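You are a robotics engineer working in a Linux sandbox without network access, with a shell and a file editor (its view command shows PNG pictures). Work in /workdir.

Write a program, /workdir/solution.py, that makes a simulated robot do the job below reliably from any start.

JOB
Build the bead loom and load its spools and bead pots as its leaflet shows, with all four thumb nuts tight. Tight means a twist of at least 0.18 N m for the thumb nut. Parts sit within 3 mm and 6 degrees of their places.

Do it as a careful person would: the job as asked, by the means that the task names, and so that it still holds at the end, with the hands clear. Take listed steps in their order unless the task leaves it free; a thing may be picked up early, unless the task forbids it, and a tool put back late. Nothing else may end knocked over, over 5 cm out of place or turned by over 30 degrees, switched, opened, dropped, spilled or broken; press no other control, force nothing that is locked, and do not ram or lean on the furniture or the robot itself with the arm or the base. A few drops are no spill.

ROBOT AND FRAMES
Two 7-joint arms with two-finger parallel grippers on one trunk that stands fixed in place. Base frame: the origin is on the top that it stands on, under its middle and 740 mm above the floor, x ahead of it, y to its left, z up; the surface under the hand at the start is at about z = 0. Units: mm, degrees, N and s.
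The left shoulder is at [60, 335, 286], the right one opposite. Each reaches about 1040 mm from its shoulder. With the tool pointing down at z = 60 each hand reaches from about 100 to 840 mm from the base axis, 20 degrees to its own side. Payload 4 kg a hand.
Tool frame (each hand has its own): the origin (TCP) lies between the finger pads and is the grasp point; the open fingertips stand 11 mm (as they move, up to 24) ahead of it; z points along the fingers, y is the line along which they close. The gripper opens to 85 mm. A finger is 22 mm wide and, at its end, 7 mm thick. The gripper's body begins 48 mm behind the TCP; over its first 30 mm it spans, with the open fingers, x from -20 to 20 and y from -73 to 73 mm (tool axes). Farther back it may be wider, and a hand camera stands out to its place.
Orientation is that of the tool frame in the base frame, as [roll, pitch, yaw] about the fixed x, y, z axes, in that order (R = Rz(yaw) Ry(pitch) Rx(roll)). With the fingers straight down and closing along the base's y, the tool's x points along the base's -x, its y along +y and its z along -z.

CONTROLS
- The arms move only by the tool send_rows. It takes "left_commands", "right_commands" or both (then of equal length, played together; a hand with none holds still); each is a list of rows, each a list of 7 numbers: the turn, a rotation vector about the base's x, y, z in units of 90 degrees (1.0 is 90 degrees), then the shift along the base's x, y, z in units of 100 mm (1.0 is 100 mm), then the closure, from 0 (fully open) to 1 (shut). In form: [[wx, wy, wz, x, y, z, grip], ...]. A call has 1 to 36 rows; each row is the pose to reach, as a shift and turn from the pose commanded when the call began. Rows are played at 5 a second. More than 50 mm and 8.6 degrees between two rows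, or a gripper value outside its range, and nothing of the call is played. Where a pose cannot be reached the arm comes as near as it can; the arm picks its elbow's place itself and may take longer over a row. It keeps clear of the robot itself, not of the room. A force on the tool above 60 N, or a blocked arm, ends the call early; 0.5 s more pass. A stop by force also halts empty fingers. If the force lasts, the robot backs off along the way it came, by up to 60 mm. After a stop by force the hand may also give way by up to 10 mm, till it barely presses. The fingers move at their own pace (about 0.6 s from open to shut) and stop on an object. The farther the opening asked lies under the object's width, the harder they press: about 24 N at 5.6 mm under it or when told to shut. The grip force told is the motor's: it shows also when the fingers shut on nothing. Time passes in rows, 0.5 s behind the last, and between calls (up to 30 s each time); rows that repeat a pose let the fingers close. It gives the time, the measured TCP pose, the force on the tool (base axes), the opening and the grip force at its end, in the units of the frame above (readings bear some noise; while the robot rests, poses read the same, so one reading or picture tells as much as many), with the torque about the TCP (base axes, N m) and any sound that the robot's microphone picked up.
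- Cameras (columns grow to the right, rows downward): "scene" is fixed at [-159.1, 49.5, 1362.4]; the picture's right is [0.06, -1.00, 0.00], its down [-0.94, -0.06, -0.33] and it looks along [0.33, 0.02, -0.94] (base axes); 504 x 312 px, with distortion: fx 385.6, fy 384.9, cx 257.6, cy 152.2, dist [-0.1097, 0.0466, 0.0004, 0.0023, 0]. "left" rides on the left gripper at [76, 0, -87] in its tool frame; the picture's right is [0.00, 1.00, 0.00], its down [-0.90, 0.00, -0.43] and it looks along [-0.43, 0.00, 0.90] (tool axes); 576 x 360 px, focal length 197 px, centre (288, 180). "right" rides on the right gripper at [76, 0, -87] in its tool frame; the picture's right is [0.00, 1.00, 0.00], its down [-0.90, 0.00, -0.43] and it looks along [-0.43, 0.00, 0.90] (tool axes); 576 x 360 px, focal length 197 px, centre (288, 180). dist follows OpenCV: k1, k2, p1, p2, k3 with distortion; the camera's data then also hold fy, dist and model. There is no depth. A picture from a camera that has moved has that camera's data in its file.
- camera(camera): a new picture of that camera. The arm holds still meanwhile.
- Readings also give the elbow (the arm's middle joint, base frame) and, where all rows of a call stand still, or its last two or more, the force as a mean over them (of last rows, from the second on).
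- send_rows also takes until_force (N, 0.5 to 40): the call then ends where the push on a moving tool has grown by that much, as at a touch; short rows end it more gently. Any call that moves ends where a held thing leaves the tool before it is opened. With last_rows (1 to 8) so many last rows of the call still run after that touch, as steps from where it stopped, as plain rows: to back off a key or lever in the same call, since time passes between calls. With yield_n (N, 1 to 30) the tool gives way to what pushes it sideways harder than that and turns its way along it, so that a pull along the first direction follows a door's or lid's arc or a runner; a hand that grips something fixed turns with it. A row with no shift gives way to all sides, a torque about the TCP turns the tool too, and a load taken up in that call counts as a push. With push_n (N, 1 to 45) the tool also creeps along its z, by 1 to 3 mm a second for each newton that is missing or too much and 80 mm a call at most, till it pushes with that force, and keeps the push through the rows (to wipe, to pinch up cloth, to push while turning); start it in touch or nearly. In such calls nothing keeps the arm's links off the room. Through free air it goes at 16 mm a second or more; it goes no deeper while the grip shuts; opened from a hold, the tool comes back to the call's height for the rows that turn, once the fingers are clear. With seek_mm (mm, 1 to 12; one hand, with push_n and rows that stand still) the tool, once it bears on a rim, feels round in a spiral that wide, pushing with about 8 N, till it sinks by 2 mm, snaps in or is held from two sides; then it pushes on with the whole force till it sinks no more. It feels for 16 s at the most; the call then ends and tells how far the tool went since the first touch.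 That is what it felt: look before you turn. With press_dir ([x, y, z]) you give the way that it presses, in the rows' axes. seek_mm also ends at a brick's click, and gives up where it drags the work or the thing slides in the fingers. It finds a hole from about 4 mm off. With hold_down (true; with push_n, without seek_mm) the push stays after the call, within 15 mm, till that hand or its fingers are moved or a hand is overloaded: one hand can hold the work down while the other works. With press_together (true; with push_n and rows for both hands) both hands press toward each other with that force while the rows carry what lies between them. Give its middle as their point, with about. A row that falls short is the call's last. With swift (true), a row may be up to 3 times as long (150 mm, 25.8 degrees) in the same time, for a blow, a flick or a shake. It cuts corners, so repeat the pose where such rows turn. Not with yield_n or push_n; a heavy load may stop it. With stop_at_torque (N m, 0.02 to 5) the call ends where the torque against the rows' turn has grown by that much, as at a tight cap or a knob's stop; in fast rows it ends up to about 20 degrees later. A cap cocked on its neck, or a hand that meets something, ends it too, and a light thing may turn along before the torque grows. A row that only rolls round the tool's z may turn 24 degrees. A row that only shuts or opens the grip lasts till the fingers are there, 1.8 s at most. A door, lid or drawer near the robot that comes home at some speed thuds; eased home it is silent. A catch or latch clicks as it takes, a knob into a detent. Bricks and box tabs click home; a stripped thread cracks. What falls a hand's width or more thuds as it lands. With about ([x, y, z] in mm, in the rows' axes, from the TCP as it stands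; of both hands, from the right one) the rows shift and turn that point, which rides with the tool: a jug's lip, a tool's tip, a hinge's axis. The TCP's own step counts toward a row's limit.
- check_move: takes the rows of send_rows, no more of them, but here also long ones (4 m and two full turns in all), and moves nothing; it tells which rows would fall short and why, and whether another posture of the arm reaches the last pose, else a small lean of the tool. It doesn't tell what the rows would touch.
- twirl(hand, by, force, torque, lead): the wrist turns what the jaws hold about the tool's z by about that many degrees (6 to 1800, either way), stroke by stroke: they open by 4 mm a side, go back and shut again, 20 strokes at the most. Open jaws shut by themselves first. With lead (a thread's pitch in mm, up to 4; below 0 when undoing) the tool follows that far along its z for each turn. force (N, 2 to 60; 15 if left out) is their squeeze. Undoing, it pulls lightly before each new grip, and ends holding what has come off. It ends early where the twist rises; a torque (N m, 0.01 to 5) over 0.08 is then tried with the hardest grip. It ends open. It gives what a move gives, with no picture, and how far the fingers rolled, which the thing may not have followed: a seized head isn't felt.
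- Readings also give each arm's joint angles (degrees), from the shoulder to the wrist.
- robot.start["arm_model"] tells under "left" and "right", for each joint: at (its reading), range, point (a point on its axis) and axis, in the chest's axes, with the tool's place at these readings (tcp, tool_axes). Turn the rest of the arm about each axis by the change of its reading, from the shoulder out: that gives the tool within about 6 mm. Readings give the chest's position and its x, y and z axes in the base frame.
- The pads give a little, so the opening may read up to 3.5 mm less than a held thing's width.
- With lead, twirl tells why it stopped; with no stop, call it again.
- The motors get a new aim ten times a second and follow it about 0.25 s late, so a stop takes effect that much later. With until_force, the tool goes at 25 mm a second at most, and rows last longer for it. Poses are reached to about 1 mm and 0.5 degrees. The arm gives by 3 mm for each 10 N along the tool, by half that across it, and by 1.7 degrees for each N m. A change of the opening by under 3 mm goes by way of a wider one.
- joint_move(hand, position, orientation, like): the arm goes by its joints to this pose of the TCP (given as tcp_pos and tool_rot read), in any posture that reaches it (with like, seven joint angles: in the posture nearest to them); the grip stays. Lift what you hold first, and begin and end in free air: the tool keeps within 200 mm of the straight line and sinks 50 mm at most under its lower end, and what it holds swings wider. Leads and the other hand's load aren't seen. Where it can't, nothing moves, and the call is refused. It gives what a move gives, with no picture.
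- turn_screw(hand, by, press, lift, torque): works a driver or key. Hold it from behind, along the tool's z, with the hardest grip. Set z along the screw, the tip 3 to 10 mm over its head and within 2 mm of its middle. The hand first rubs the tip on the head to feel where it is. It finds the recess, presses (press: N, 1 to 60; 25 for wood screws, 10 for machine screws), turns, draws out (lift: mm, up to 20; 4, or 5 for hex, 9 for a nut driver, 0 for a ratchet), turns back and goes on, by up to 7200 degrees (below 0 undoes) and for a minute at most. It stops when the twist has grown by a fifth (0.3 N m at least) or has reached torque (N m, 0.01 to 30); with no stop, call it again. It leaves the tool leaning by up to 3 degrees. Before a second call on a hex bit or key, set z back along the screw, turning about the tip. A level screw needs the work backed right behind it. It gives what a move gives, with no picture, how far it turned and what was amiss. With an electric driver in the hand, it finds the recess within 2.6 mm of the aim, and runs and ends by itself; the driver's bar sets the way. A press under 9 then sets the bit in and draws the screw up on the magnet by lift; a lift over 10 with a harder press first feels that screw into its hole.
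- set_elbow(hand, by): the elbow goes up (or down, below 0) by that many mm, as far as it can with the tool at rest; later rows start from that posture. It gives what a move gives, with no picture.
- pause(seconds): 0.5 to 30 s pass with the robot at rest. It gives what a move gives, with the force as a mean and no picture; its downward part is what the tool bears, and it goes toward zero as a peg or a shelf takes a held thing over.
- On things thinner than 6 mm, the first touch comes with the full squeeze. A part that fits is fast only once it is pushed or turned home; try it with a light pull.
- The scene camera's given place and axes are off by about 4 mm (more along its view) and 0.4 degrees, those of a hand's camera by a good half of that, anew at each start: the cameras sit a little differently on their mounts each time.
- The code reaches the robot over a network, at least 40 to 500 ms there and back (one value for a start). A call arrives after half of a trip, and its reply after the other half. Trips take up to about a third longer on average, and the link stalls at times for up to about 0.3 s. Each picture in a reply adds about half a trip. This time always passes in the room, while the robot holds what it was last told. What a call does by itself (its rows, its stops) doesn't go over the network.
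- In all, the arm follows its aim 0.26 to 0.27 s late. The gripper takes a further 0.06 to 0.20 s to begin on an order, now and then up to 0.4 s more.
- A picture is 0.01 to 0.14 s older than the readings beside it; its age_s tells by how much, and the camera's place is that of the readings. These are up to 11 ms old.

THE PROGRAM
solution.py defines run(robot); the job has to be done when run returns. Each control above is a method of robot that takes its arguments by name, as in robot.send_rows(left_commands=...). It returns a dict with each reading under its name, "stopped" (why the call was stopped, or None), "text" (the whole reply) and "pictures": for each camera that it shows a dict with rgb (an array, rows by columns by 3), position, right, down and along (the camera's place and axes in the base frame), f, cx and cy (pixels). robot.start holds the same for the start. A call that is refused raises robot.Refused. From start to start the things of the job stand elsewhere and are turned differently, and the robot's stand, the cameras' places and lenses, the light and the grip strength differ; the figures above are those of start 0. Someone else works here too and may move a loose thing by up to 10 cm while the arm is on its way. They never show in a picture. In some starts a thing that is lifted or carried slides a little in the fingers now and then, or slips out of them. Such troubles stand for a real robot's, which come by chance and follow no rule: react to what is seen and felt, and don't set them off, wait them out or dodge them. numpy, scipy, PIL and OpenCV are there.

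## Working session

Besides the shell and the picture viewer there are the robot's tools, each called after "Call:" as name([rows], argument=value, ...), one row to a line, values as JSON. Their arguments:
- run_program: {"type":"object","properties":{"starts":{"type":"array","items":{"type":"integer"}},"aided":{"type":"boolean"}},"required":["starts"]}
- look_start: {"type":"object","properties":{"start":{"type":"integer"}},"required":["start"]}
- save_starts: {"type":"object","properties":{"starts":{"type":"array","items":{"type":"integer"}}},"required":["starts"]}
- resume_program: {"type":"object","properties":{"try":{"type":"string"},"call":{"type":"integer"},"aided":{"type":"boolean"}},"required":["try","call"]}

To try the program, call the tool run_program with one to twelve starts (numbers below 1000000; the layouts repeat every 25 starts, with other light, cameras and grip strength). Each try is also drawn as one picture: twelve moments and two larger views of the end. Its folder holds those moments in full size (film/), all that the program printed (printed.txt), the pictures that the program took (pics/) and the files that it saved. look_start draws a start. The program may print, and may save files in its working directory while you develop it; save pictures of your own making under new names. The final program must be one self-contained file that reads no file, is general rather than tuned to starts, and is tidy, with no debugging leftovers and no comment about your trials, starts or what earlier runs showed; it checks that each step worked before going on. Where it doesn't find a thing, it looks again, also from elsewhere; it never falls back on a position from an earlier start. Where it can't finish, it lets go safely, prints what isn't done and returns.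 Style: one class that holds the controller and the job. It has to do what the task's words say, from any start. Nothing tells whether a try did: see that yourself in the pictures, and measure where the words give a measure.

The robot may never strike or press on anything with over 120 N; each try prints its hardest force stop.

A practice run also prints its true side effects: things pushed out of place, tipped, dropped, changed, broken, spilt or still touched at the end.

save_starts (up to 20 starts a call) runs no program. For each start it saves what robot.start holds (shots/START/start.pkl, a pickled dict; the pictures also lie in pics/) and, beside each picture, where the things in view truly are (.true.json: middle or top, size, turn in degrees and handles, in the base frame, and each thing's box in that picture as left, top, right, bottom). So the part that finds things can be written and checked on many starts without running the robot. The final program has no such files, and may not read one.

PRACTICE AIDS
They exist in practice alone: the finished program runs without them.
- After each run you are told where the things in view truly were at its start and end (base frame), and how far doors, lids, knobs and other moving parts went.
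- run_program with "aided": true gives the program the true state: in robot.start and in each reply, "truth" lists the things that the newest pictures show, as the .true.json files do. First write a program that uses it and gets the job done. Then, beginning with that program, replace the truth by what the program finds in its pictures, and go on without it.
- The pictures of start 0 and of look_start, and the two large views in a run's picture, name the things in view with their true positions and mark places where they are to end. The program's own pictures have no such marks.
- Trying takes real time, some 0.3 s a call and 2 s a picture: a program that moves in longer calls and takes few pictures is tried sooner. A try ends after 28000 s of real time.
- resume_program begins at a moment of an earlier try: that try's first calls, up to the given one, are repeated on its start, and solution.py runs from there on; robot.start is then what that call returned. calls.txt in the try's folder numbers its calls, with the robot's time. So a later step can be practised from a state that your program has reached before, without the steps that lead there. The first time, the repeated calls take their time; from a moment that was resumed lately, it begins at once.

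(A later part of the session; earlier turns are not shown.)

Call:
run_program(starts=[10,11,12,13,15,16,17,18,19,20], aided=true)

```text
start 10: the program ran to its end; ended at 1362 s after 768 calls; force stops 0; side effects: none; picture: runs/024_start10/film.png
truly, at the start (base frame, mm): loom base middle [302.0, 102.0, 47.0], turned -90.0 degrees; loom cheek middle [-32.0, 150.0, 26.0], turned 137.0 degrees; loom cheek middle [105.0, 29.0, 26.0], turned -80.0 degrees; loom cheek middle [72.0, -170.0, 26.0], turned 113.0 degrees; loom cheek middle [243.0, -149.0, 26.0], turned 180.0 degrees; warp roller middle [381.0, 334.0, 12.0], turned 122.0 degrees; comb bar middle [237.0, 341.0, 10.0], turned 72.0 degrees; spool pin middle [432.0, 83.0, 31.0], turned 146.0 degrees; warp roller middle [271.0, -79.0, 12.0], turned -94.0 degrees; comb bar middle [489.0, -198.0, 10.0], turned -24.0 degrees; spool pin middle [297.0, -184.0, 31.0], turned -15.0 degrees; blue thread spool middle [427.0, -27.0, 18.0], turned 14.0 degrees; yellow thread spool middle [357.0, 409.0, 18.0], turned -98.0 degrees; red bead pot middle [376.0, -104.0, 16.0], turned -12.0 degrees; white bead pot middle [156.0, -59.0, 16.0], turned -174.0 degrees; teal bead pot middle [407.0, 240.0, 16.0], turned 4.0 degrees
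truly, at the end (base frame, mm): loom base middle [302.0, 102.0, 47.0], turned -90.0 degrees; loom cheek middle [248.0, 205.0, 44.0], turned 90.0 degrees; loom cheek middle [329.0, 205.0, 44.0], turned 90.0 degrees; loom cheek middle [248.0, -1.0, 44.0], turned -90.0 degrees; loom cheek middle [328.0, -1.0, 44.0], turned -90.0 degrees; warp roller middle [287.0, -20.0, 44.0], turned -90.0 degrees; comb bar middle [288.0, 24.0, 80.0], turned 90.0 degrees; spool pin middle [352.0, 73.0, 36.0], turned 116.0 degrees; warp roller middle [288.0, 223.0, 44.0], turned -90.0 degrees; comb bar middle [289.0, 180.0, 80.0], turned -90.0 degrees; blue thread spool middle [353.0, 130.0, 46.0], turned 42.0 degrees; yellow thread spool middle [352.0, 74.0, 46.0], turned -113.0 degrees; red bead pot middle [277.0, 142.0, 21.0], turned 2.0 degrees; white bead pot middle [276.0, 102.0, 21.0], turned -68.0 degrees; teal bead pot middle [276.0, 62.0, 21.0], turned 64.0 degrees; thumb nut middle [328.0, 24.0, 96.0], turned 78.0 degrees
LEFT []
cpu 262 wall 1416 rss 409 {'DROPPED': 7, 'SEARCH': 11, 'TRAVEL FAILED': 5, 'PICK FAILED': 5, 'STAGE': 1}

start 11: the program ran to its end; ended at 2318 s after 1277 calls; force stops 0; side effects: none; picture: runs/024_start11/film.png
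truly, at the start (base frame, mm): loom base middle [350.0, 308.0, 47.0], turned -96.0 degrees; loom cheek middle [138.0, 406.0, 26.0], turned 132.0 degrees; loom cheek middle [121.0, 18.0, 26.0], turned 70.0 degrees; loom cheek middle [193.0, 84.0, 26.0], turned -93.0 degrees; warp roller middle [354.0, 504.0, 12.0], turned -102.0 degrees; comb bar middle [515.0, 546.0, 10.0], turned 97.0 degrees; warp roller middle [294.0, 107.0, 12.0], turned -75.0 degrees; comb bar middle [365.0, 50.0, 10.0], turned -90.0 degrees; spool pin middle [501.0, 46.0, 31.0], turned -156.0 degrees; blue thread spool middle [443.0, 113.0, 18.0], turned 154.0 degrees; yellow thread spool middle [483.0, 445.0, 18.0], turned -98.0 degrees; red bead pot middle [322.0, 5.0, 16.0], turned 60.0 degrees; white bead pot middle [282.0, 590.0, 16.0], turned 169.0 degrees; teal bead pot middle [476.0, 346.0, 16.0], turned 17.0 degrees; thumb nut middle [223.0, 610.0, 8.0], turned -70.0 degrees; thumb nut middle [264.0, -11.0, 8.0], turned -13.0 degrees
truly, at the end (base frame, mm): loom base middle [347.0, 308.0, 47.0], turned -97.0 degrees; loom cheek middle [306.0, 416.0, 44.0], turned 83.0 degrees; loom cheek middle [385.0, 406.0, 44.0], turned 82.0 degrees; loom cheek middle [282.0, 212.0, 44.0], turned -96.0 degrees; loom cheek middle [362.0, 203.0, 44.0], turned -96.0 degrees; warp roller middle [322.0, 187.0, 44.0], turned -96.0 degrees; comb bar middle [343.0, 387.0, 80.0], turned 84.0 degrees; spool pin middle [394.0, 274.0, 36.0], turned -32.0 degrees; warp roller middle [349.0, 430.0, 44.0], turned 83.0 degrees; comb bar middle [324.0, 232.0, 80.0], turned -97.0 degrees; blue thread spool middle [401.0, 330.0, 46.0], turned -178.0 degrees; yellow thread spool middle [394.0, 273.0, 46.0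], turned -179.0 degrees; red bead pot middle [326.0, 350.0, 21.0], turned -168.0 degrees; white bead pot middle [321.0, 311.0, 21.0], turned 114.0 degrees; thumb nut middle [382.0, 382.0, 96.0], turned -134.0 degrees; thumb nut middle [285.0, 237.0, 96.0], turned -76.0 degrees
LEFT ['a teal pot is not in its place']
cpu 310 wall 2090 rss 416 {'DROPPED': 10, 'SEARCH': 35, 'STAGE': 7, 'PICK FAILED': 7, 'TRAVEL FAILED': 5, 'TRUE SLIDE': 5, 'SEEK': 5, 'INSERT FAILED': 1}

start 12: the program ran to its end; ended at 2883 s after 1461 calls; force stops 0; side effects: none; picture: runs/024_start12/film.png
truly, at the start (base frame, mm): loom base middle [359.0, 205.0, 47.0], turned -90.0 degrees; loom cheek middle [234.0, 460.0, 26.0], turned -103.0 degrees; loom cheek middle [455.0, 444.0, 26.0], turned 61.0 degrees; loom cheek middle [288.0, -23.0, 26.0], turned 102.0 degrees; loom cheek middle [545.0, -66.0, 26.0], turned -112.0 degrees; warp roller middle [379.0, 453.0, 12.0], turned -157.0 degrees; comb bar middle [265.0, 326.0, 10.0], turned 1.0 degrees; warp roller middle [183.0, -63.0, 12.0], turned 179.0 degrees; comb bar middle [59.0, 109.0, 10.0], turned -161.0 degrees; spool pin middle [303.0, -105.0, 31.0], turned -128.0 degrees; blue thread spool middle [402.0, -3.0, 18.0], turned -156.0 degrees; yellow thread spool middle [480.0, 264.0, 18.0], turned -70.0 degrees; red bead pot middle [344.0, 21.0, 16.0], turned 179.0 degrees; white bead pot middle [299.0, 421.0, 16.0], turned -129.0 degrees; teal bead pot middle [471.0, 25.0, 16.0], turned 12.0 degrees; thumb nut middle [262.0, 66.0, 8.0], turned -86.0 degrees
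truly, at the end (base frame, mm): loom base middle [360.0, 204.0, 47.0], turned -90.0 degrees; loom cheek middle [306.0, 101.0, 44.0], turned -90.0 degrees; loom cheek middle [385.0, 306.0, 44.0], turned 90.0 degrees; loom cheek middle [387.0, 101.0, 44.0], turned -90.0 degrees; loom cheek middle [305.0, 306.0, 44.0], turned 90.0 degrees; warp roller middle [346.0, 82.0, 44.0], turned 90.0 degrees; comb bar middle [347.0, 125.0, 80.0], turned -90.0 degrees; spool pin middle [410.0, 176.0, 36.0], turned -116.0 degrees; warp roller middle [28.0, -31.0, 12.0], turned 55.0 degrees; comb bar middle [347.0, 282.0, 80.0], turned 90.0 degrees; spool pin middle [409.0, 232.0, 36.0], turned -82.0 degrees; blue thread spool middle [409.0, 233.0, 46.0], turned -138.0 degrees; yellow thread spool middle [411.0, 176.0, 46.0], turned -89.0 degrees; red bead pot middle [334.0, 244.0, 21.0], turned -151.0 degrees; white bead pot middle [334.0, 205.0, 21.0], turned 56.0 degrees; teal bead pot middle [334.0, 164.0, 21.0], turned 87.0 degrees
LEFT ['a roller is not in its place', 'a nut is not in its place']
cpu 554 wall 2538 rss 422 {'DROPPED': 11, 'SEARCH': 47, 'PICK FAILED': 10, 'TRUE SLIDE': 2, 'STAGE': 10, 'TRAVEL FAILED': 2, 'SEEK': 2}

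start 13: the program ran to its end; ended at 2422 s after 1372 calls; force stops 0; side effects: none; picture: runs/024_start13/film.png
truly, at the start (base frame, mm): loom base middle [359.0, 406.0, 47.0], turned -90.0 degrees; loom cheek middle [121.0, 679.0, 26.0], turned -170.0 degrees; loom cheek middle [230.0, 620.0, 26.0], turned 29.0 degrees; loom cheek middle [248.0, 213.0, 26.0], turned -37.0 degrees; loom cheek middle [150.0, 143.0, 26.0], turned 95.0 degrees; warp roller middle [376.0, 586.0, 12.0], turned -92.0 degrees; comb bar middle [444.0, 674.0, 10.0], turned -120.0 degrees; spool pin middle [325.0, 230.0, 31.0], turned -94.0 degrees; warp roller middle [433.0, 132.0, 12.0], turned -1.0 degrees; comb bar middle [308.0, 88.0, 10.0], turned 93.0 degrees; spool pin middle [171.0, 414.0, 31.0], turned 93.0 degrees; blue thread spool middle [471.0, 267.0, 18.0], turned -29.0 degrees; yellow thread spool middle [240.0, 688.0, 18.0], turned -50.0 degrees; red bead pot middle [463.0, 409.0, 16.0], turned -79.0 degrees; white bead pot middle [484.0, 548.0, 16.0], turned -170.0 degrees; teal bead pot middle [328.0, 709.0, 16.0], turned -83.0 degrees
truly, at the end (base frame, mm): loom base middle [359.0, 406.0, 47.0], turned -90.0 degrees; loom cheek middle [306.0, 508.0, 44.0], turned 90.0 degrees; loom cheek middle [304.0, 304.0, 44.0], turned -90.0 degrees; loom cheek middle [385.0, 304.0, 44.0], turned -90.0 degrees; loom cheek middle [385.0, 508.0, 44.0], turned 90.0 degrees; warp roller middle [345.0, 527.0, 44.0], turned -90.0 degrees; comb bar middle [345.0, 327.0, 80.0], turned -90.0 degrees; spool pin middle [370.0, 244.0, 7.0], turned -74.0 degrees; warp roller middle [345.0, 285.0, 44.0], turned 90.0 degrees; comb bar middle [345.0, 484.0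, 80.0], turned 90.0 degrees; spool pin middle [410.0, 434.0, 36.0], turned 48.0 degrees; blue thread spool middle [410.0, 434.0, 46.0], turned 4.0 degrees; yellow thread spool middle [410.0, 377.0, 36.0], turned 68.0 degrees; red bead pot middle [334.0, 446.0, 21.0], turned -110.0 degrees; white bead pot middle [333.0, 407.0, 21.0], turned -143.0 degrees; teal bead pot middle [333.0, 367.0, 21.0], turned 98.0 degrees
LEFT ['a pin is not in its place', 'a yellow spool is not in its place']
cpu 307 wall 2119 rss 389 {'DROPPED': 7, 'SEARCH': 27, 'STAGE': 4, 'TRAVEL FAILED': 1, 'PICK FAILED': 1}

start 15: the program ran to its end; ended at 2028 s after 868 calls; force stops 0; side effects: none; picture: runs/024_start15/film.png
truly, at the start (base frame, mm): loom base middle [312.0, 251.0, 47.0], turned -90.0 degrees; loom cheek middle [388.0, 462.0, 26.0], turned 21.0 degrees; loom cheek middle [138.0, -20.0, 26.0], turned -64.0 degrees; loom cheek middle [20.0, 156.0, 26.0], turned -116.0 degrees; warp roller middle [271.0, 457.0, 12.0], turned -99.0 degrees; comb bar middle [307.0, 523.0, 10.0], turned -86.0 degrees; warp roller middle [321.0, -7.0, 12.0], turned 163.0 degrees; comb bar middle [207.0, -5.0, 10.0], turned -12.0 degrees; spool pin middle [175.0, 432.0, 31.0], turned -58.0 degrees; blue thread spool middle [423.0, 160.0, 18.0], turned -5.0 degrees; yellow thread spool middle [423.0, 289.0, 18.0], turned 115.0 degrees; red bead pot middle [437.0, -13.0, 16.0], turned 145.0 degrees; white bead pot middle [223.0, 576.0, 16.0], turned -147.0 degrees; teal bead pot middle [420.0, 220.0, 16.0], turned -105.0 degrees; thumb nut middle [416.0, 540.0, 8.0], turned -32.0 degrees; thumb nut middle [125.0, 244.0, 8.0], turned 125.0 degrees
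truly, at the end (base frame, mm): loom base middle [312.0, 251.0, 47.0], turned -90.0 degrees; loom cheek middle [339.0, 353.0, 44.0], turned 90.0 degrees; loom cheek middle [257.0, 149.0, 44.0], turned -90.0 degrees; loom cheek middle [337.0, 149.0, 44.0], turned -90.0 degrees; loom cheek middle [258.0, 355.0, 44.0], turned 91.0 degrees; warp roller middle [298.0, 373.0, 44.0], turned -91.0 degrees; comb bar middle [299.0, 330.0, 80.0], turned -90.0 degrees; spool pin middle [362.0, 223.0, 36.0], turned 160.0 degrees; warp roller middle [298.0, 130.0, 44.0], turned -90.0 degrees; comb bar middle [297.0, 173.0, 80.0], turned 89.0 degrees; spool pin middle [362.0, 279.0, 36.0], turned -91.0 degrees; blue thread spool middle [361.0, 279.0, 46.0], turned 42.0 degrees; yellow thread spool middle [362.0, 222.0, 46.0], turned 100.0 degrees; red bead pot middle [286.0, 292.0, 21.0], turned -156.0 degrees; white bead pot middle [285.0, 251.0, 21.0], turned -93.0 degrees; teal bead pot middle [285.0, 211.0, 21.0], turned -76.0 degrees
LEFT ['a nut is not in its place']
cpu 535 wall 2028 rss 421 {'DROPPED': 7, 'SEARCH': 11, 'STAGE': 2, 'PICK FAILED': 22, 'TRAVEL FAILED': 21}

start 16: the program ran to its end; ended at 1698 s after 739 calls; force stops 0; side effects: none; picture: runs/024_start16/film.png
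truly, at the start (base frame, mm): loom base middle [359.0, 367.0, 47.0], turned -90.0 degrees; loom cheek middle [251.0, 649.0, 26.0], turned 64.0 degrees; loom cheek middle [139.0, 254.0, 26.0], turned 135.0 degrees; loom cheek middle [137.0, 139.0, 26.0], turned -35.0 degrees; warp roller middle [382.0, 698.0, 12.0], turned -96.0 degrees; comb bar middle [445.0, 636.0, 10.0], turned 106.0 degrees; spool pin middle [249.0, 293.0, 31.0], turned -98.0 degrees; warp roller middle [423.0, 56.0, 12.0], turned 10.0 degrees; comb bar middle [391.0, 170.0, 10.0], turned -87.0 degrees; spool pin middle [502.0, 167.0, 31.0], turned 84.0 degrees; blue thread spool middle [228.0, 207.0, 18.0], turned 118.0 degrees; yellow thread spool middle [349.0, 596.0, 18.0], turned 105.0 degrees; red bead pot middle [478.0, 324.0, 16.0], turned -89.0 degrees; white bead pot middle [465.0, 517.0, 16.0], turned -106.0 degrees; teal bead pot middle [474.0, 447.0, 16.0], turned -93.0 degrees; thumb nut middle [170.0, 382.0, 8.0], turned 40.0 degrees
truly, at the end (base frame, mm): loom base middle [357.0, 367.0, 47.0], turned -90.0 degrees; loom cheek middle [384.0, 265.0, 44.0], turned -90.0 degrees; loom cheek middle [303.0, 469.0, 44.0], turned 90.0 degrees; loom cheek middle [304.0, 264.0, 44.0], turned -90.0 degrees; loom cheek middle [383.0, 470.0, 44.0], turned 90.0 degrees; warp roller middle [343.0, 489.0, 44.0], turned -90.0 degrees; comb bar middle [343.0, 445.0, 80.0], turned 90.0 degrees; spool pin middle [408.0, 339.0, 36.0], turned -54.0 degrees; warp roller middle [343.0, 245.0, 44.0], turned 90.0 degrees; comb bar middle [344.0, 289.0, 80.0], turned -90.0 degrees; spool pin middle [407.0, 396.0, 36.0], turned 155.0 degrees; blue thread spool middle [407.0, 396.0, 46.0], turned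 -152.0 degrees; yellow thread spool middle [408.0, 339.0, 46.0], turned -5.0 degrees; red bead pot middle [331.0, 408.0, 21.0], turned -3.0 degrees; white bead pot middle [332.0, 367.0, 21.0], turned -106.0 degrees; thumb nut middle [303.0, 445.0, 96.0], turned 21.0 degrees
LEFT []
cpu 166 wall 1479 rss 388 {'DROPPED': 7, 'SEARCH': 10, 'SEEK': 2, 'STAGE': 1, 'TRAVEL FAILED': 2}

start 17: the program ran to its end; ended at 1582 s after 826 calls; force stops 0; side effects: none; picture: runs/024_start17/film.png
truly, at the start (base frame, mm): loom base middle [316.0, 223.0, 47.0], turned -89.0 degrees; loom cheek middle [112.0, 455.0, 26.0], turned 5.0 degrees; loom cheek middle [192.0, 455.0, 26.0], turned -131.0 degrees; loom cheek middle [422.0, -65.0, 26.0], turned 45.0 degrees; loom cheek middle [107.0, -52.0, 26.0], turned -93.0 degrees; warp roller middle [355.0, 415.0, 12.0], turned -88.0 degrees; comb bar middle [316.0, 458.0, 10.0], turned -91.0 degrees; spool pin middle [207.0, 167.0, 31.0], turned 80.0 degrees; warp roller middle [377.0, 12.0, 12.0], turned -91.0 degrees; comb bar middle [305.0, -81.0, 10.0], turned -171.0 degrees; blue thread spool middle [217.0, -11.0, 18.0], turned -48.0 degrees; yellow thread spool middle [257.0, 501.0, 18.0], turned -171.0 degrees; red bead pot middle [426.0, 194.0, 16.0], turned -39.0 degrees; white bead pot middle [433.0, 273.0, 16.0], turned -90.0 degrees; teal bead pot middle [429.0, 327.0, 16.0], turned -154.0 degrees; thumb nut middle [404.0, 488.0, 8.0], turned -27.0 degrees
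truly, at the end (base frame, mm): loom base middle [315.0, 222.0, 47.0], turned -88.0 degrees; loom cheek middle [343.0, 121.0, 44.0], turned -88.0 degrees; loom cheek middle [258.0, 323.0, 44.0], turned 91.0 degrees; loom cheek middle [263.0, 118.0, 44.0], turned -88.0 degrees; loom cheek middle [338.0, 326.0, 44.0], turned 91.0 degrees; warp roller middle [298.0, 344.0, 44.0], turned -88.0 degrees; comb bar middle [298.0, 300.0, 80.0], turned -89.0 degrees; spool pin middle [364.0, 252.0, 36.0], turned 21.0 degrees; warp roller middle [305.0, 101.0, 44.0], turned -88.0 degrees; comb bar middle [303.0, 144.0, 80.0], turned -88.0 degrees; spool pin middle [366.0, 196.0, 36.0], turned -83.0 degrees; blue thread spool middle [365.0, 251.0, 46.0], turned 61.0 degrees; yellow thread spool middle [366.0, 196.0, 46.0], turned 153.0 degrees; red bead pot middle [287.0, 262.0, 21.0], turned -8.0 degrees; white bead pot middle [288.0, 222.0, 21.0], turned -118.0 degrees; teal bead pot middle [290.0, 181.0, 21.0], turned -153.0 degrees
LEFT []
cpu 178 wall 1454 rss 446 {'DROPPED': 7, 'SEARCH': 12, 'STAGE': 5, 'PICK FAILED': 1, 'SEEK': 2}

start 18: the program ran to its end; ended at 1615 s after 888 calls; force stops 0; side effects: none; picture: runs/024_start18/film.png
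truly, at the start (base frame, mm): loom base middle [353.0, 490.0, 47.0], turned -88.0 degrees; loom cheek middle [78.0, 595.0, 26.0], turned 18.0 degrees; loom cheek middle [136.0, 770.0, 26.0], turned 124.0 degrees; loom cheek middle [170.0, 311.0, 26.0], turned -35.0 degrees; loom cheek middle [347.0, 260.0, 26.0], turned -175.0 degrees; warp roller middle [239.0, 685.0, 12.0], turned 79.0 degrees; comb bar middle [443.0, 760.0, 10.0], turned -142.0 degrees; spool pin middle [137.0, 382.0, 31.0], turned 25.0 degrees; warp roller middle [373.0, 310.0, 12.0], turned -90.0 degrees; comb bar middle [430.0, 184.0, 10.0], turned -85.0 degrees; spool pin middle [152.0, 252.0, 31.0], turned -112.0 degrees; blue thread spool middle [225.0, 240.0, 18.0], turned -108.0 degrees; yellow thread spool middle [463.0, 545.0, 18.0], turned -96.0 degrees; red bead pot middle [473.0, 323.0, 16.0], turned -129.0 degrees; white bead pot middle [468.0, 451.0, 16.0], turned 30.0 degrees; teal bead pot middle [476.0, 399.0, 16.0], turned -3.0 degrees
truly, at the end (base frame, mm): loom base middle [353.0, 491.0, 47.0], turned -88.0 degrees; loom cheek middle [381.0, 389.0, 44.0], turned -90.0 degrees; loom cheek middle [297.0, 593.0, 44.0], turned 92.0 degrees; loom cheek middle [376.0, 595.0, 44.0], turned 92.0 degrees; loom cheek middle [302.0, 387.0, 44.0], turned -89.0 degrees; warp roller middle [342.0, 369.0, 44.0], turned 91.0 degrees; comb bar middle [337.0, 569.0, 80.0], turned -88.0 degrees; warp roller middle [336.0, 614.0, 44.0], turned -88.0 degrees; comb bar middle [342.0, 413.0, 80.0], turned -89.0 degrees; blue thread spool middle [401.0, 521.0, 46.0], turned -121.0 degrees; yellow thread spool middle [403.0, 465.0, 46.0], turned 14.0 degrees; red bead pot middle [326.0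, 530.0, 21.0], turned -57.0 degrees; white bead pot middle [327.0, 491.0, 21.0], turned 61.0 degrees; teal bead pot middle [328.0, 450.0, 21.0], turned 28.0 degrees; thumb nut middle [301.0, 412.0, 96.0], turned -101.0 degrees; thumb nut middle [377.0, 570.0, 96.0], turned -44.0 degrees
LEFT []
cpu 207 wall 1448 rss 383 {'DROPPED': 7, 'SEARCH': 16, 'STAGE': 3, 'PICK FAILED': 2, 'TRUE SLIDE': 2, 'SEEK': 2}

start 19: the program ran to its end; ended at 3067 s after 1440 calls; force stops 0; side effects: none; picture: runs/024_start19/film.png
truly, at the start (base frame, mm): loom base middle [347.0, 402.0, 47.0], turned -92.0 degrees; loom cheek middle [148.0, 669.0, 26.0], turned -140.0 degrees; loom cheek middle [145.0, 417.0, 26.0], turned -32.0 degrees; loom cheek middle [239.0, 200.0, 26.0], turned -100.0 degrees; loom cheek middle [315.0, 131.0, 26.0], turned -166.0 degrees; warp roller middle [376.0, 602.0, 12.0], turned -85.0 degrees; comb bar middle [504.0, 655.0, 10.0], turned -88.0 degrees; spool pin middle [104.0, 556.0, 31.0], turned 29.0 degrees; warp roller middle [384.0, 212.0, 12.0], turned -85.0 degrees; comb bar middle [450.0, 92.0, 10.0], turned -22.0 degrees; spool pin middle [47.0, 186.0, 31.0], turned 117.0 degrees; blue thread spool middle [458.0, 314.0, 18.0], turned -94.0 degrees; yellow thread spool middle [484.0, 242.0, 18.0], turned 110.0 degrees; red bead pot middle [462.0, 443.0, 16.0], turned -92.0 degrees; white bead pot middle [267.0, 629.0, 16.0], turned 19.0 degrees; teal bead pot middle [481.0, 600.0, 16.0], turned 47.0 degrees
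truly, at the end (base frame, mm): loom base middle [347.0, 402.0, 47.0], turned -92.0 degrees; loom cheek middle [377.0, 504.0, 44.0], turned 88.0 degrees; loom cheek middle [370.0, 299.0, 44.0], turned -92.0 degrees; loom cheek middle [297.0, 507.0, 44.0], turned 88.0 degrees; loom cheek middle [290.0, 302.0, 44.0], turned -92.0 degrees; warp roller middle [330.0, 280.0, 44.0], turned 88.0 degrees; comb bar middle [337.0, 481.0, 80.0], turned -92.0 degrees; spool pin middle [399.0, 428.0, 36.0], turned -1.0 degrees; warp roller middle [338.0, 525.0, 44.0], turned 88.0 degrees; comb bar middle [330.0, 325.0, 80.0], turned 88.0 degrees; spool pin middle [397.0, 372.0, 36.0], turned 143.0 degrees; blue thread spool middle [399.0, 427.0, 46.0], turned -124.0 degrees; yellow thread spool middle [397.0, 372.0, 46.0], turned 75.0 degrees; red bead pot middle [323.0, 443.0, 21.0], turned -146.0 degrees; white bead pot middle [322.0, 403.0, 21.0], turned 1.0 degrees; teal bead pot middle [319.0, 363.0, 21.0], turned -64.0 degrees
LEFT []
cpu 364 wall 2400 rss 401 {'DROPPED': 15, 'SEARCH': 36, 'TRUE SLIDE': 2, 'STAGE': 11, 'TRAVEL FAILED': 4, 'PICK FAILED': 10, 'SEEK': 1}

start 20: the program ran to its end; ended at 1941 s after 1076 calls; force stops 0; side effects: none; picture: runs/024_start20/film.png
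truly, at the start (base frame, mm): loom base middle [359.0, 405.0, 47.0], turned -90.0 degrees; loom cheek middle [176.0, 615.0, 26.0], turned 135.0 degrees; loom cheek middle [42.0, 657.0, 26.0], turned -168.0 degrees; loom cheek middle [57.0, 189.0, 26.0], turned -159.0 degrees; loom cheek middle [509.0, 129.0, 26.0], turned 139.0 degrees; warp roller middle [396.0, 602.0, 12.0], turned -91.0 degrees; comb bar middle [372.0, 668.0, 10.0], turned 107.0 degrees; spool pin middle [123.0, 399.0, 31.0], turned 4.0 degrees; warp roller middle [347.0, 167.0, 12.0], turned 118.0 degrees; spool pin middle [256.0, 151.0, 31.0], turned -30.0 degrees; blue thread spool middle [210.0, 101.0, 18.0], turned 28.0 degrees; yellow thread spool middle [508.0, 650.0, 18.0], turned -26.0 degrees; red bead pot middle [474.0, 315.0, 16.0], turned -47.0 degrees; white bead pot middle [470.0, 522.0, 16.0], turned -97.0 degrees; teal bead pot middle [480.0, 397.0, 16.0], turned -95.0 degrees; thumb nut middle [206.0, 712.0, 8.0], turned 69.0 degrees
truly, at the end (base frame, mm): loom base middle [359.0, 405.0, 47.0], turned -90.0 degrees; loom cheek middle [385.0, 303.0, 44.0], turned -90.0 degrees; loom cheek middle [385.0, 507.0, 44.0], turned 90.0 degrees; loom cheek middle [305.0, 302.0, 44.0], turned -90.0 degrees; loom cheek middle [306.0, 507.0, 44.0], turned 90.0 degrees; warp roller middle [345.0, 282.0, 44.0], turned -90.0 degrees; comb bar middle [346.0, 327.0, 80.0], turned -90.0 degrees; spool pin middle [409.0, 376.0, 36.0], turned 33.0 degrees; warp roller middle [346.0, 526.0, 44.0], turned -90.0 degrees; comb bar middle [345.0, 483.0, 80.0], turned 90.0 degrees; blue thread spool middle [409.0, 433.0, 46.0], turned 23.0 degrees; yellow thread spool middle [409.0, 376.0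, 46.0], turned -25.0 degrees; red bead pot middle [333.0, 445.0, 21.0], turned -3.0 degrees; white bead pot middle [333.0, 404.0, 21.0], turned -83.0 degrees; teal bead pot middle [334.0, 364.0, 21.0], turned -110.0 degrees; thumb nut middle [305.0, 483.0, 96.0], turned 53.0 degrees
LEFT []
cpu 200 wall 1705 rss 415 {'DROPPED': 7, 'SEARCH': 22, 'STAGE': 14, 'PICK FAILED': 3, 'SEEK': 2}
```

```bash
cd /workdir; cat > dev/tr.sh <<'EOF'
#!/bin/bash
# compact trace: hides routine lines
grep -v "seen seat_part\|seen inspect\|left the tool\|TEST DROP\| INSPECT [a-z]" runs/$1/trace.txt | sed 's/\.0\([],]\)/\1/g; s/the force on the tool changed/touch/; s/ gone \[\]//; s/ new \[\]//; s/ moved \[\]//; s/, /,/g; s/ w[0-9]*$//; s/stopped in row 2 (.* hand): //; s/; the commanded pos//' | grep -v "PLAN .*t0 .* c[0-6]=.*seat" | cut -c1-${2:-170}
EOF
chmod +x dev/tr.sh; for s in 11 12; do echo == $s; dev/tr.sh 024_start$s; done
```

```text
== 11
118 kit True [510. 610.] 25 {} ['left','right'] cpu 39 wall 234
170   DROPPED cheek at [192,108,193] had gap 16.0 in pick_up
180   SEARCH [193,110] 58 views 24-27 new ['cheek[197,152,8]t90 0.49']
237 PLAN cheek[138,406,26]t0 right c9=g2+2+4 t30/30 gap33 seat[-102,-54] 7s
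285 PLAN cheek[167,543,26]t0 left c9=g2+4+3 t15/15 gap33 seat[-102,26] 5s
340 PLAN cheek[197,152,8]t90 right c41=g4+6+1 t0/0 gap85 STAGE 2s
356   seen pick_up 40 0.43=0.48x0.80 n135 [0.3,0.8] 0.9
375   slide set_down touch  miss [-1.3,0,0.9] F [0.1,0.1,0.6] gap 71.2
385   SEARCH [197,29] 29 views 42-44
385 PLAN cheek[199,30,8]t90 right c33=g5+6+5 t45/45 gap85 STAGE 1s
423   SEARCH [200,29] 42 views 46-51 gone ['cheek[199,30,8]t90'] new ['cheek[151,99,8]t90 0.75']
423   PICK FAILED
423 PLAN cheek[151,99,8]t90 right c24=g5+6+6 t45/45 gap85 STAGE 0s
452   REFUSED it found no way there; nothing moved [140,135,158] [72,22,0,139,-152,28,-12]
452   TRAVEL FAILED right [46,15,-2,95,1,70,136] [72,22,0,139,-152,28,-12]  way True
471   slide set_down touch  miss [-0.4,1.5,1.6] F [0.1,0.4,-0.6] gap 70.8
483   SEARCH [141,150] 30 views 54-56
511   TRUE SLIDE 58 [-0.2,0.4,-7.4]
513   TRUE SLIDE 59 [0.1,-0.1,-6.9]
517   slide insert touch  miss [1.3,0.5,7.5] F [-0.1,0,0.3] gap 16.2
517   SEEK  ['rst touch: [-0.5,-1.4,-79.1]']
528   slide insert touch  miss [0.3,1,8.8] F [0.2,-1.2,1.6] gap 16.2
563   DROPPED roller at [296,105,161] had gap 19.9 in pick_up
578   SEARCH [296,103] 58 views 65-69 new ['roller[281,145,12]t0 0.61']
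606   DROPPED roller at [353,503,162] had gap 20.3 in pick_up
621   SEARCH [348,504] 60 views 71-75 new ['roller[363,552,12]t0 0.69']
621   PICK FAILED
661 PLAN roller[281,145,12]t0 left c11=g1+9+0 t15/0 gap27 seat[-122,-14] 3s
730   SEARCH [323,189] 28 views 87-92 moved ['roller[325,187,45]t0>roller[326,187,44]t0']
752   DROPPED comb at [364,48,158] had gap 20.0 in pick_up
760   SEARCH [364,46] 59 views 94-97 new ['comb[364,45,9]t0 0.79']
863   DROPPED nut at [397,-28,160] had gap 25.7 in pick_up
873   SEARCH [396,-26] 61 views 110-113 gone ['nut[264,-11,8]t0'] new ['nut[397,-27,8]t0 0.60']
886   SEARCH [397,-19] 29 views 114-117
896   SEARCH [380,-164] 26 views 118-121 new ['nut[365,-200,25]t148 0.47']
910   seen pick_up 122 0.22=0.68x0.10 n68 [0,-0] -0.0
922   SEARCH [396,-26] 61 views 123-126
922   PICK FAILED
930   seen pick_up 127 0.39=0.79x0.24 n67 [-0.6,0.9] 0.0
1034 PLAN nut[365,-200,25]t148 left c32=g0+3+2 t28/30 gap43 STAGE 1s
1052   seen pick_up 139 0.06=0.32x0.04 n84 [-0.6,0.5] -1.2
1060   SEARCH [363,-158] 38 views 140-142
1060   PICK FAILED
1060 PLAN nut[365,-201,25]t148 left c32=g0+2+2 t28/30 gap43 STAGE 1s
1068   seen pick_up 143 0.06=0.31x0.04 n84 [-0.2,0.9] -1.9
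1075   slide pick_up touch  miss [0.9,0.7,4.8] F [-1.6,0.7,1.3] gap 42.6
1087   SEARCH [360,-166] 27 views 144-146 gone ['nut[365,-201,25]t148']
1087   PICK FAILED
1087 PLAN nut NONE 0s
1119   SEARCH [352,310] 58 views 147-153
1139   SEARCH [240,283] 28 views 154-157
1152   SEARCH [242,342] 30 views 158-161
1192   SEARCH [340,428] 26 views 162-169
1208   SEARCH [440,364] 30 views 170-173
1307   SEARCH [252,215] 584 views 174-194 new ['nut[264,-11,8]t0 0.57']
1321   seen pick_up 195 0.27=0.79x0.12 n67 [-0.1,0.5] 0.0
1330   base True [0.3,1.4] -0.14
1330   SEARCH [266,-14] 59 views 196-198
1330   PICK FAILED
1352   base True [-0.7,-1.4] -0.0
1363   slide insert touch  miss [1.8,1.1,8.5] F [0.6,-0.1,0.3] gap 25.7
1363   SEEK it sank and bears again,or is held from two sidese ['irst touch: [-2.2,-1.6,-6.8]']
1394   DROPPED teal pot at [478,346,177] had gap 28.5 in pick_up
1403   SEARCH [429,342] 34 views 204-207 new ['teal pot[445,326,13]t88 0.68']
1496 PLAN teal pot[445,326,13]t88 left c29=g2+9+10 t26/60 gap45 STAGE 1s
1516   DROPPED teal pot at [435,315,179] had gap 28.6 in pick_up
1542   SEARCH [411,316] 44 views 217-223 new ['teal pot[450,408,13]t88 0.67']
1542   PICK FAILED
1542 PLAN teal pot[450,408,13]t88 left c39=g6+15+10 t24/60 gap56 STAGE 2s
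1568   REFUSED it found no way there; nothing moved [388,9,159] [71,56,0,75,41,96,-145]
1568   TRAVEL FAILED left [8,19,-1,114,32,50,123] [71,56,0,75,41,96,-145]  way True
1568   REFUSED it found no way there; nothing moved [294,46,159] [73,54,0,80,28,100,-157]
1568   TRAVEL FAILED left [8,19,-1,114,32,50,123] [73,54,0,80,28,100,-157]  way True
1571   DROPPED teal pot at [514,288,444] had gap 27.2 in set_down
1578   SEARCH [445,284] 25 views 225-227
1680   SEARCH [252,215] 584 views 228-249
1723   SEARCH [-47,55] 9 views 250-254 new ['teal pot[-52,35,13]t88 0.44']
1723 PLAN teal pot NONE 3s
1758   SEARCH [352,310] 58 views 255-261
1852   SEARCH [252,215] 584 views 262-282 gone ['teal pot[-52,35,13]t88']
1885   SEARCH [-46,59] 12 views 283-286
1899   SEARCH [464,-185] 26 views 287-290
1913   SEARCH [252,-181] 28 views 291-294
1928   SEARCH [397,-193] 20 views 295-298
1928 STEP FAILED red pot
1957   DROPPED pin at [210,554,184] had gap 6.2 in pick_up
1968   SEARCH [210,541] 55 views 300-302 new ['pin[210,554,31]t0 0.72']
2008   slide insert touch  miss [-0.4,-0.4,15.2] F [-0.3,1.3,-0.2] gap 6.1
2008   SEEK it sank and bears again,or is held from two sidese ['first touch: [-1.1,1.8,-0.3]']
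2044   TRUE SLIDE 308 [-0,1.6,-17.8]
2049   TRUE SLIDE 309 [0.2,0.8,-18.2]
2054   slide insert touch  miss [0.4,-0.9,14.5] F [-0.4,0.2,-0.3] gap 5.6
2054   SEEK  ['irst touch: [-4.2,-4.5,-2.7]']
2073   slide insert  miss [-5.9,0.3,-4.1] F [-0.4,-0.1,0.2] gap 6.1
2074   TRUE SLIDE 310 [0.3,2.1,-15.8]
2080   slide insert touch  miss [-0.4,-0.9,12.7] F [-0.8,0.4,0.9] gap 6.1
2080   SEEK  ['first touch: [-5.5,3.1,-2.8]']
2098   slide insert  miss [-3.1,0.7,-4.4] F [0.5,1,-0.9] gap 6.1
2098   INSERT FAILED
2108   slide set_down touch  miss [-0.5,-0.2,7.8] F [-0.5,-0.2,1.6] gap 6.1
2129   base True [-2.6,1.1] -0.84
2129   SEARCH [300,68] 29 views 312-316 gone ['pin[299,69,43]t0'] new ['pin[302,71,31]t0 0.72']
2153   base True [-0.7,-1] -0.09
2196   DROPPED blue spool at [443,115,171] had gap 26.5 in pick_up
2217   SEARCH [422,110] 51 views 325-330 new ['blue spool[452,140,13]t90 0.63']
2264 PLAN blue spool[452,140,13]t90 left c12=g1+6+5 t45/45 gap44 seat[-28,50] 1s
2318 LEFT ['a teal pot is not in its place']
== 12
117 kit True [510. 510.] 26 {} ['left','right'] cpu 39 wall 268
168   DROPPED cheek at [288,-19,170] had gap 16.0 in pick_up
180   SEARCH [285,-16] 58 views 25-28 new ['cheek[289,-24,26]t0 0.73']
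264   DROPPED cheek at [443,422,188] had gap 16.0 in pick_up
276   SEARCH [433,428] 50 views 34-38 new ['cheek[429,408,26]t0 0.68']
276   PICK FAILED
353   TRUE SLIDE 44 [0.2,-0.5,-3.3]
354   TRUE SLIDE 45 [-0.3,-0.3,-3.4]
363   slide insert touch  miss [-0.8,0.5,6.5] F [0.4,-0.2,-0.2] gap 16.1
364   slide insert touch  miss [0,0.2,5.3] F [0,-0.1,-0.1] gap 16.1
370 PLAN cheek[234,460,26]t0 right c8=g0+3+5 t30/30 gap33 seat[102,-54] 3s
451   DROPPED roller at [182,-62,161] had gap 20.0 in pick_up
460   SEARCH [182,-59] 60 views 55-58
473   SEARCH [133,-167] 28 views 59-62
484   SEARCH [54,-46] 17 views 63-66
496   SEARCH [88,41] 27 views 67-70
508   SEARCH [40,-82] 28 views 71-74 new ['roller[10,-57,12]t0 0.43']
562 PLAN roller[10,-57,12]t0 left c17=g3+5+1 t15/15 gap37 STAGE 5s
588   slide pick_up touch  miss [-0.5,-1.5,-7.3] F [-1.4,-0.8,-1.8] gap 19.3
601   SEARCH [23,-82] 27 views 80-83 moved ['roller[10,-57,12]t0>roller[10,-59,12]t0']
601   PICK FAILED
601 PLAN roller[10,-59,12]t0 left c22=g3+11+1 t15/15 gap37 STAGE 9s
627   slide pick_up touch  miss [0.6,-0.6,-6.3] F [-0.1,-0.8,-2] gap 19.6
642   SEARCH [21,-85] 28 views 85-88
642   PICK FAILED
642 PLAN roller[11,-60,12]t0 left c41=g3+29+1 t15/15 gap37 STAGE 15s
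676   slide pick_up touch  miss [-1.1,-1.4,-6.7] F [0,-2.2,-2.8] gap 19.1
690   SEARCH [25,-85] 29 views 90-93 moved ['roller[11,-60,12]t0>roller[9,-62,12]t0']
690   PICK FAILED
690 PLAN roller[9,-62,12]t0 left c39=g7+19+5 t53/45 gap37 STAGE 17s
731   DROPPED roller at [19,-87,224] had gap 19.5 in pick_up
743   SEARCH [39,-104] 42 views 95-97 new ['roller[19,-55,12]t0 0.59']
743   PICK FAILED
743 PLAN roller[19,-55,12]t0 left c21=g3+9+1 t17/15 gap46 STAGE 8s
771   DROPPED roller at [29,-85,193] had gap 19.8 in pick_up
778   SEARCH [48,-103] 46 views 99-101
789   SEARCH [78,1] 22 views 102-105 new ['roller[27,-31,12]t0 0.50']
789   PICK FAILED
789 PLAN comb[265,326,9]t0 right c16=g3+4+1 t0/0 gap24 STAGE 15s
837   DROPPED comb at [262,326,169] had gap 7.2 in pick_up
864   SEARCH [264,327] 60 views 107-114 new ['comb[262,326,10]t0 0.78']
864 PLAN comb[262,326,10]t0 right c14=g3+2+0 t0/0 gap24 STAGE 10s
910   slide set_down touch  miss [0.3,0.6,1.8] F [-0.5,0,0.6] gap 7.3
921   SEARCH [241,-27] 29 views 117-119
921 PLAN roller NONE 14s
974   SEARCH [358,209] 60 views 120-127
1108   SEARCH [252,114] 581 views 128-149
1108 STEP FAILED roller
1228   DROPPED nut at [418,-80,162] had gap 24.2 in pick_up
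1239   SEARCH [416,-85] 59 views 162-165 gone ['blue spool[402,-3,18]t0'] new ['blue spool[403,18,18]t0 0.57','nut[397,-13,8]t0 0.73']
1323   DROPPED nut at [166,374,165] had gap 24.1 in pick_up
1338   SEARCH [173,379] 55 views 175-178 new ['nut[172,383,8]t0 0.55']
1338   PICK FAILED
1338   REFUSED it found no way there; nothing moved [174,378,160] [76,56,0,45,-11,68,-133]
1338   TRAVEL FAILED right [78,58,1,43,-7,56,-165] [76,56,0,45,-11,68,-133]  way True
1338   PICK FAILED
1338   REFUSED it found no way there; nothing moved [174,378,160] [76,56,0,45,-11,68,47]
1338   TRAVEL FAILED right [78,58,1,43,-7,56,-165] [76,56,0,45,-11,68,47]  way True
1338   PICK FAILED
1338 PLAN nut[143,451,8]t0 left c7=g1+3+3 t30/30 gap43 seat[-78,26] 6s
1418   slide insert touch  miss [-0.9,-0.1,7] F [0.1,0.1,0.9] gap 24.0
1418   SEEK  ['first touch: [0.6,10,-5.3]']
1456   base True [0.2,-1.7] 0.23
1456   SEARCH [305,283] 29 views 187-192 gone ['nut[306,283,96]t0']
1456 PLAN nut NONE 0s
1496   SEARCH [360,204] 61 views 193-200
1544   SEARCH [361,317] 29 views 201-208
1562   SEARCH [241,158] 29 views 209-212
1578   SEARCH [412,123] 30 views 213-216
1592   SEARCH [409,183] 28 views 217-220
1705   SEARCH [252,114] 581 views 221-242
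1729   SEARCH [345,-284] 27 views 243-246 new ['nut[368,-297,18]t35 0.44']
1729 PLAN nut[368,-297,18]t35 right c3=g0+2+1 t20/15 gap43 seat[-78,-54] 0s
1750   seen pick_up 247 0.33=0.40x0.69 n42 [-0.4,-0.8] 0.1
1753   slide pick_up touch  miss [0.1,-1,4.3] F [0.3,-0.3,2.8] gap 43.4
1761   base True [-0.2,-1.2] 0.13
1761   SEARCH [361,-263] 28 views 248-250 gone ['nut[368,-297,18]t35']
1761   PICK FAILED
1761 PLAN nut NONE 0s
1795   base True [0.2,1.5] -0.14
1795   SEARCH [360,204] 61 views 251-258
1833   SEARCH [361,317] 29 views 259-266
1866   SEARCH [364,81] 28 views 267-274
1883   SEARCH [241,211] 29 views 275-278
1900   SEARCH [243,292] 29 views 279-282
2026   SEARCH [252,114] 581 views 283-304
2051   SEARCH [360,-295] 18 views 305-308
2062   SEARCH [305,-292] 21 views 309-312
2094   SEARCH [362,317] 28 views 313-320
2111   SEARCH [476,276] 25 views 321-324
2111 STEP FAILED nut
2138   DROPPED white pot at [298,420,175] had gap 28.2 in pick_up
2152   SEARCH [300,421] 60 views 326-330 new ['white pot[360,387,16]t180 0.56']
2210   seen pick_up 335 0.43=0.72x0.35 n72 [0.6,1.1] 0.0
2239 PLAN white pot[360,387,16]t180 left c65=g6+5+11 t30/62 gap45 STAGE 3s
2293   SEARCH [242,-33] 29 views 341-343 gone ['white pot[241,-32,21]t88']
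2293 PLAN white pot NONE 0s
2324   SEARCH [360,204] 61 views 344-351 new ['nut[362,313,27]t90 0.43']
2435   SEARCH [252,114] 581 views 352-372 new ['white pot[241,-39,13]t88 0.57']
2435 PLAN white pot[241,-39,13]t88 left c22=g1+8+5 t41/45 gap56 STAGE 1s
2489   slide set_down touch  miss [0.1,0.8,4.2] F [-0.1,0.2,0.8] gap 28.2
2500   SEARCH [241,-27] 29 views 375-377 moved ['white pot[239,-30,19]t0>white pot[241,-33,15]t0']
2557   SEARCH [335,244] 28 views 385-388 gone ['nut[362,313,27]t90'] moved ['red pot[335,244,21]t0>red pot[333,243,21]t5']
2587   DROPPED pin at [304,-104,185] had gap 6.2 in pick_up
2596   base True [-0,2.2] 0.25
2596   SEARCH [304,-106] 62 views 390-393 new ['pin[304,-105,31]t0 0.69']
2623   base True [1.2,-2.2] -0.1
2633   slide insert touch  miss [0.2,-0.1,15.9] F [-0.4,-0.3,0.2] gap 5.9
2633   SEEK it sank and bears again,or is held from two sidese ['rst touch: [-0.8,-0.4,-12.5]']
2663   base True [-1.9,-0.3] 0.01
2706   DROPPED blue spool at [401,18,170] had gap 26.2 in pick_up
2732   SEARCH [398,17] 56 views 406-412 new ['blue spool[427,3,13]t90 0.48']
2783 PLAN blue spool[427,3,13]t90 right c24=g2+8+6 t43/45 gap54 STAGE 4s
2799   seen pick_up 417 0.42=0.63x0.46 n114 [-0.4,0.1] 0.8
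2824   slide set_down touch  miss [0.6,0.2,3.7] F [0.5,0.5,-0.2] gap 27.4
2836   base True [0.6,1.4] -0.09
2836   SEARCH [302,-32] 28 views 419-421 moved ['blue spool[301,-32,20]t0>blue spool[297,-33,18]t0']
2883 LEFT ['a roller is not in its place','a nut is not in its place']
```

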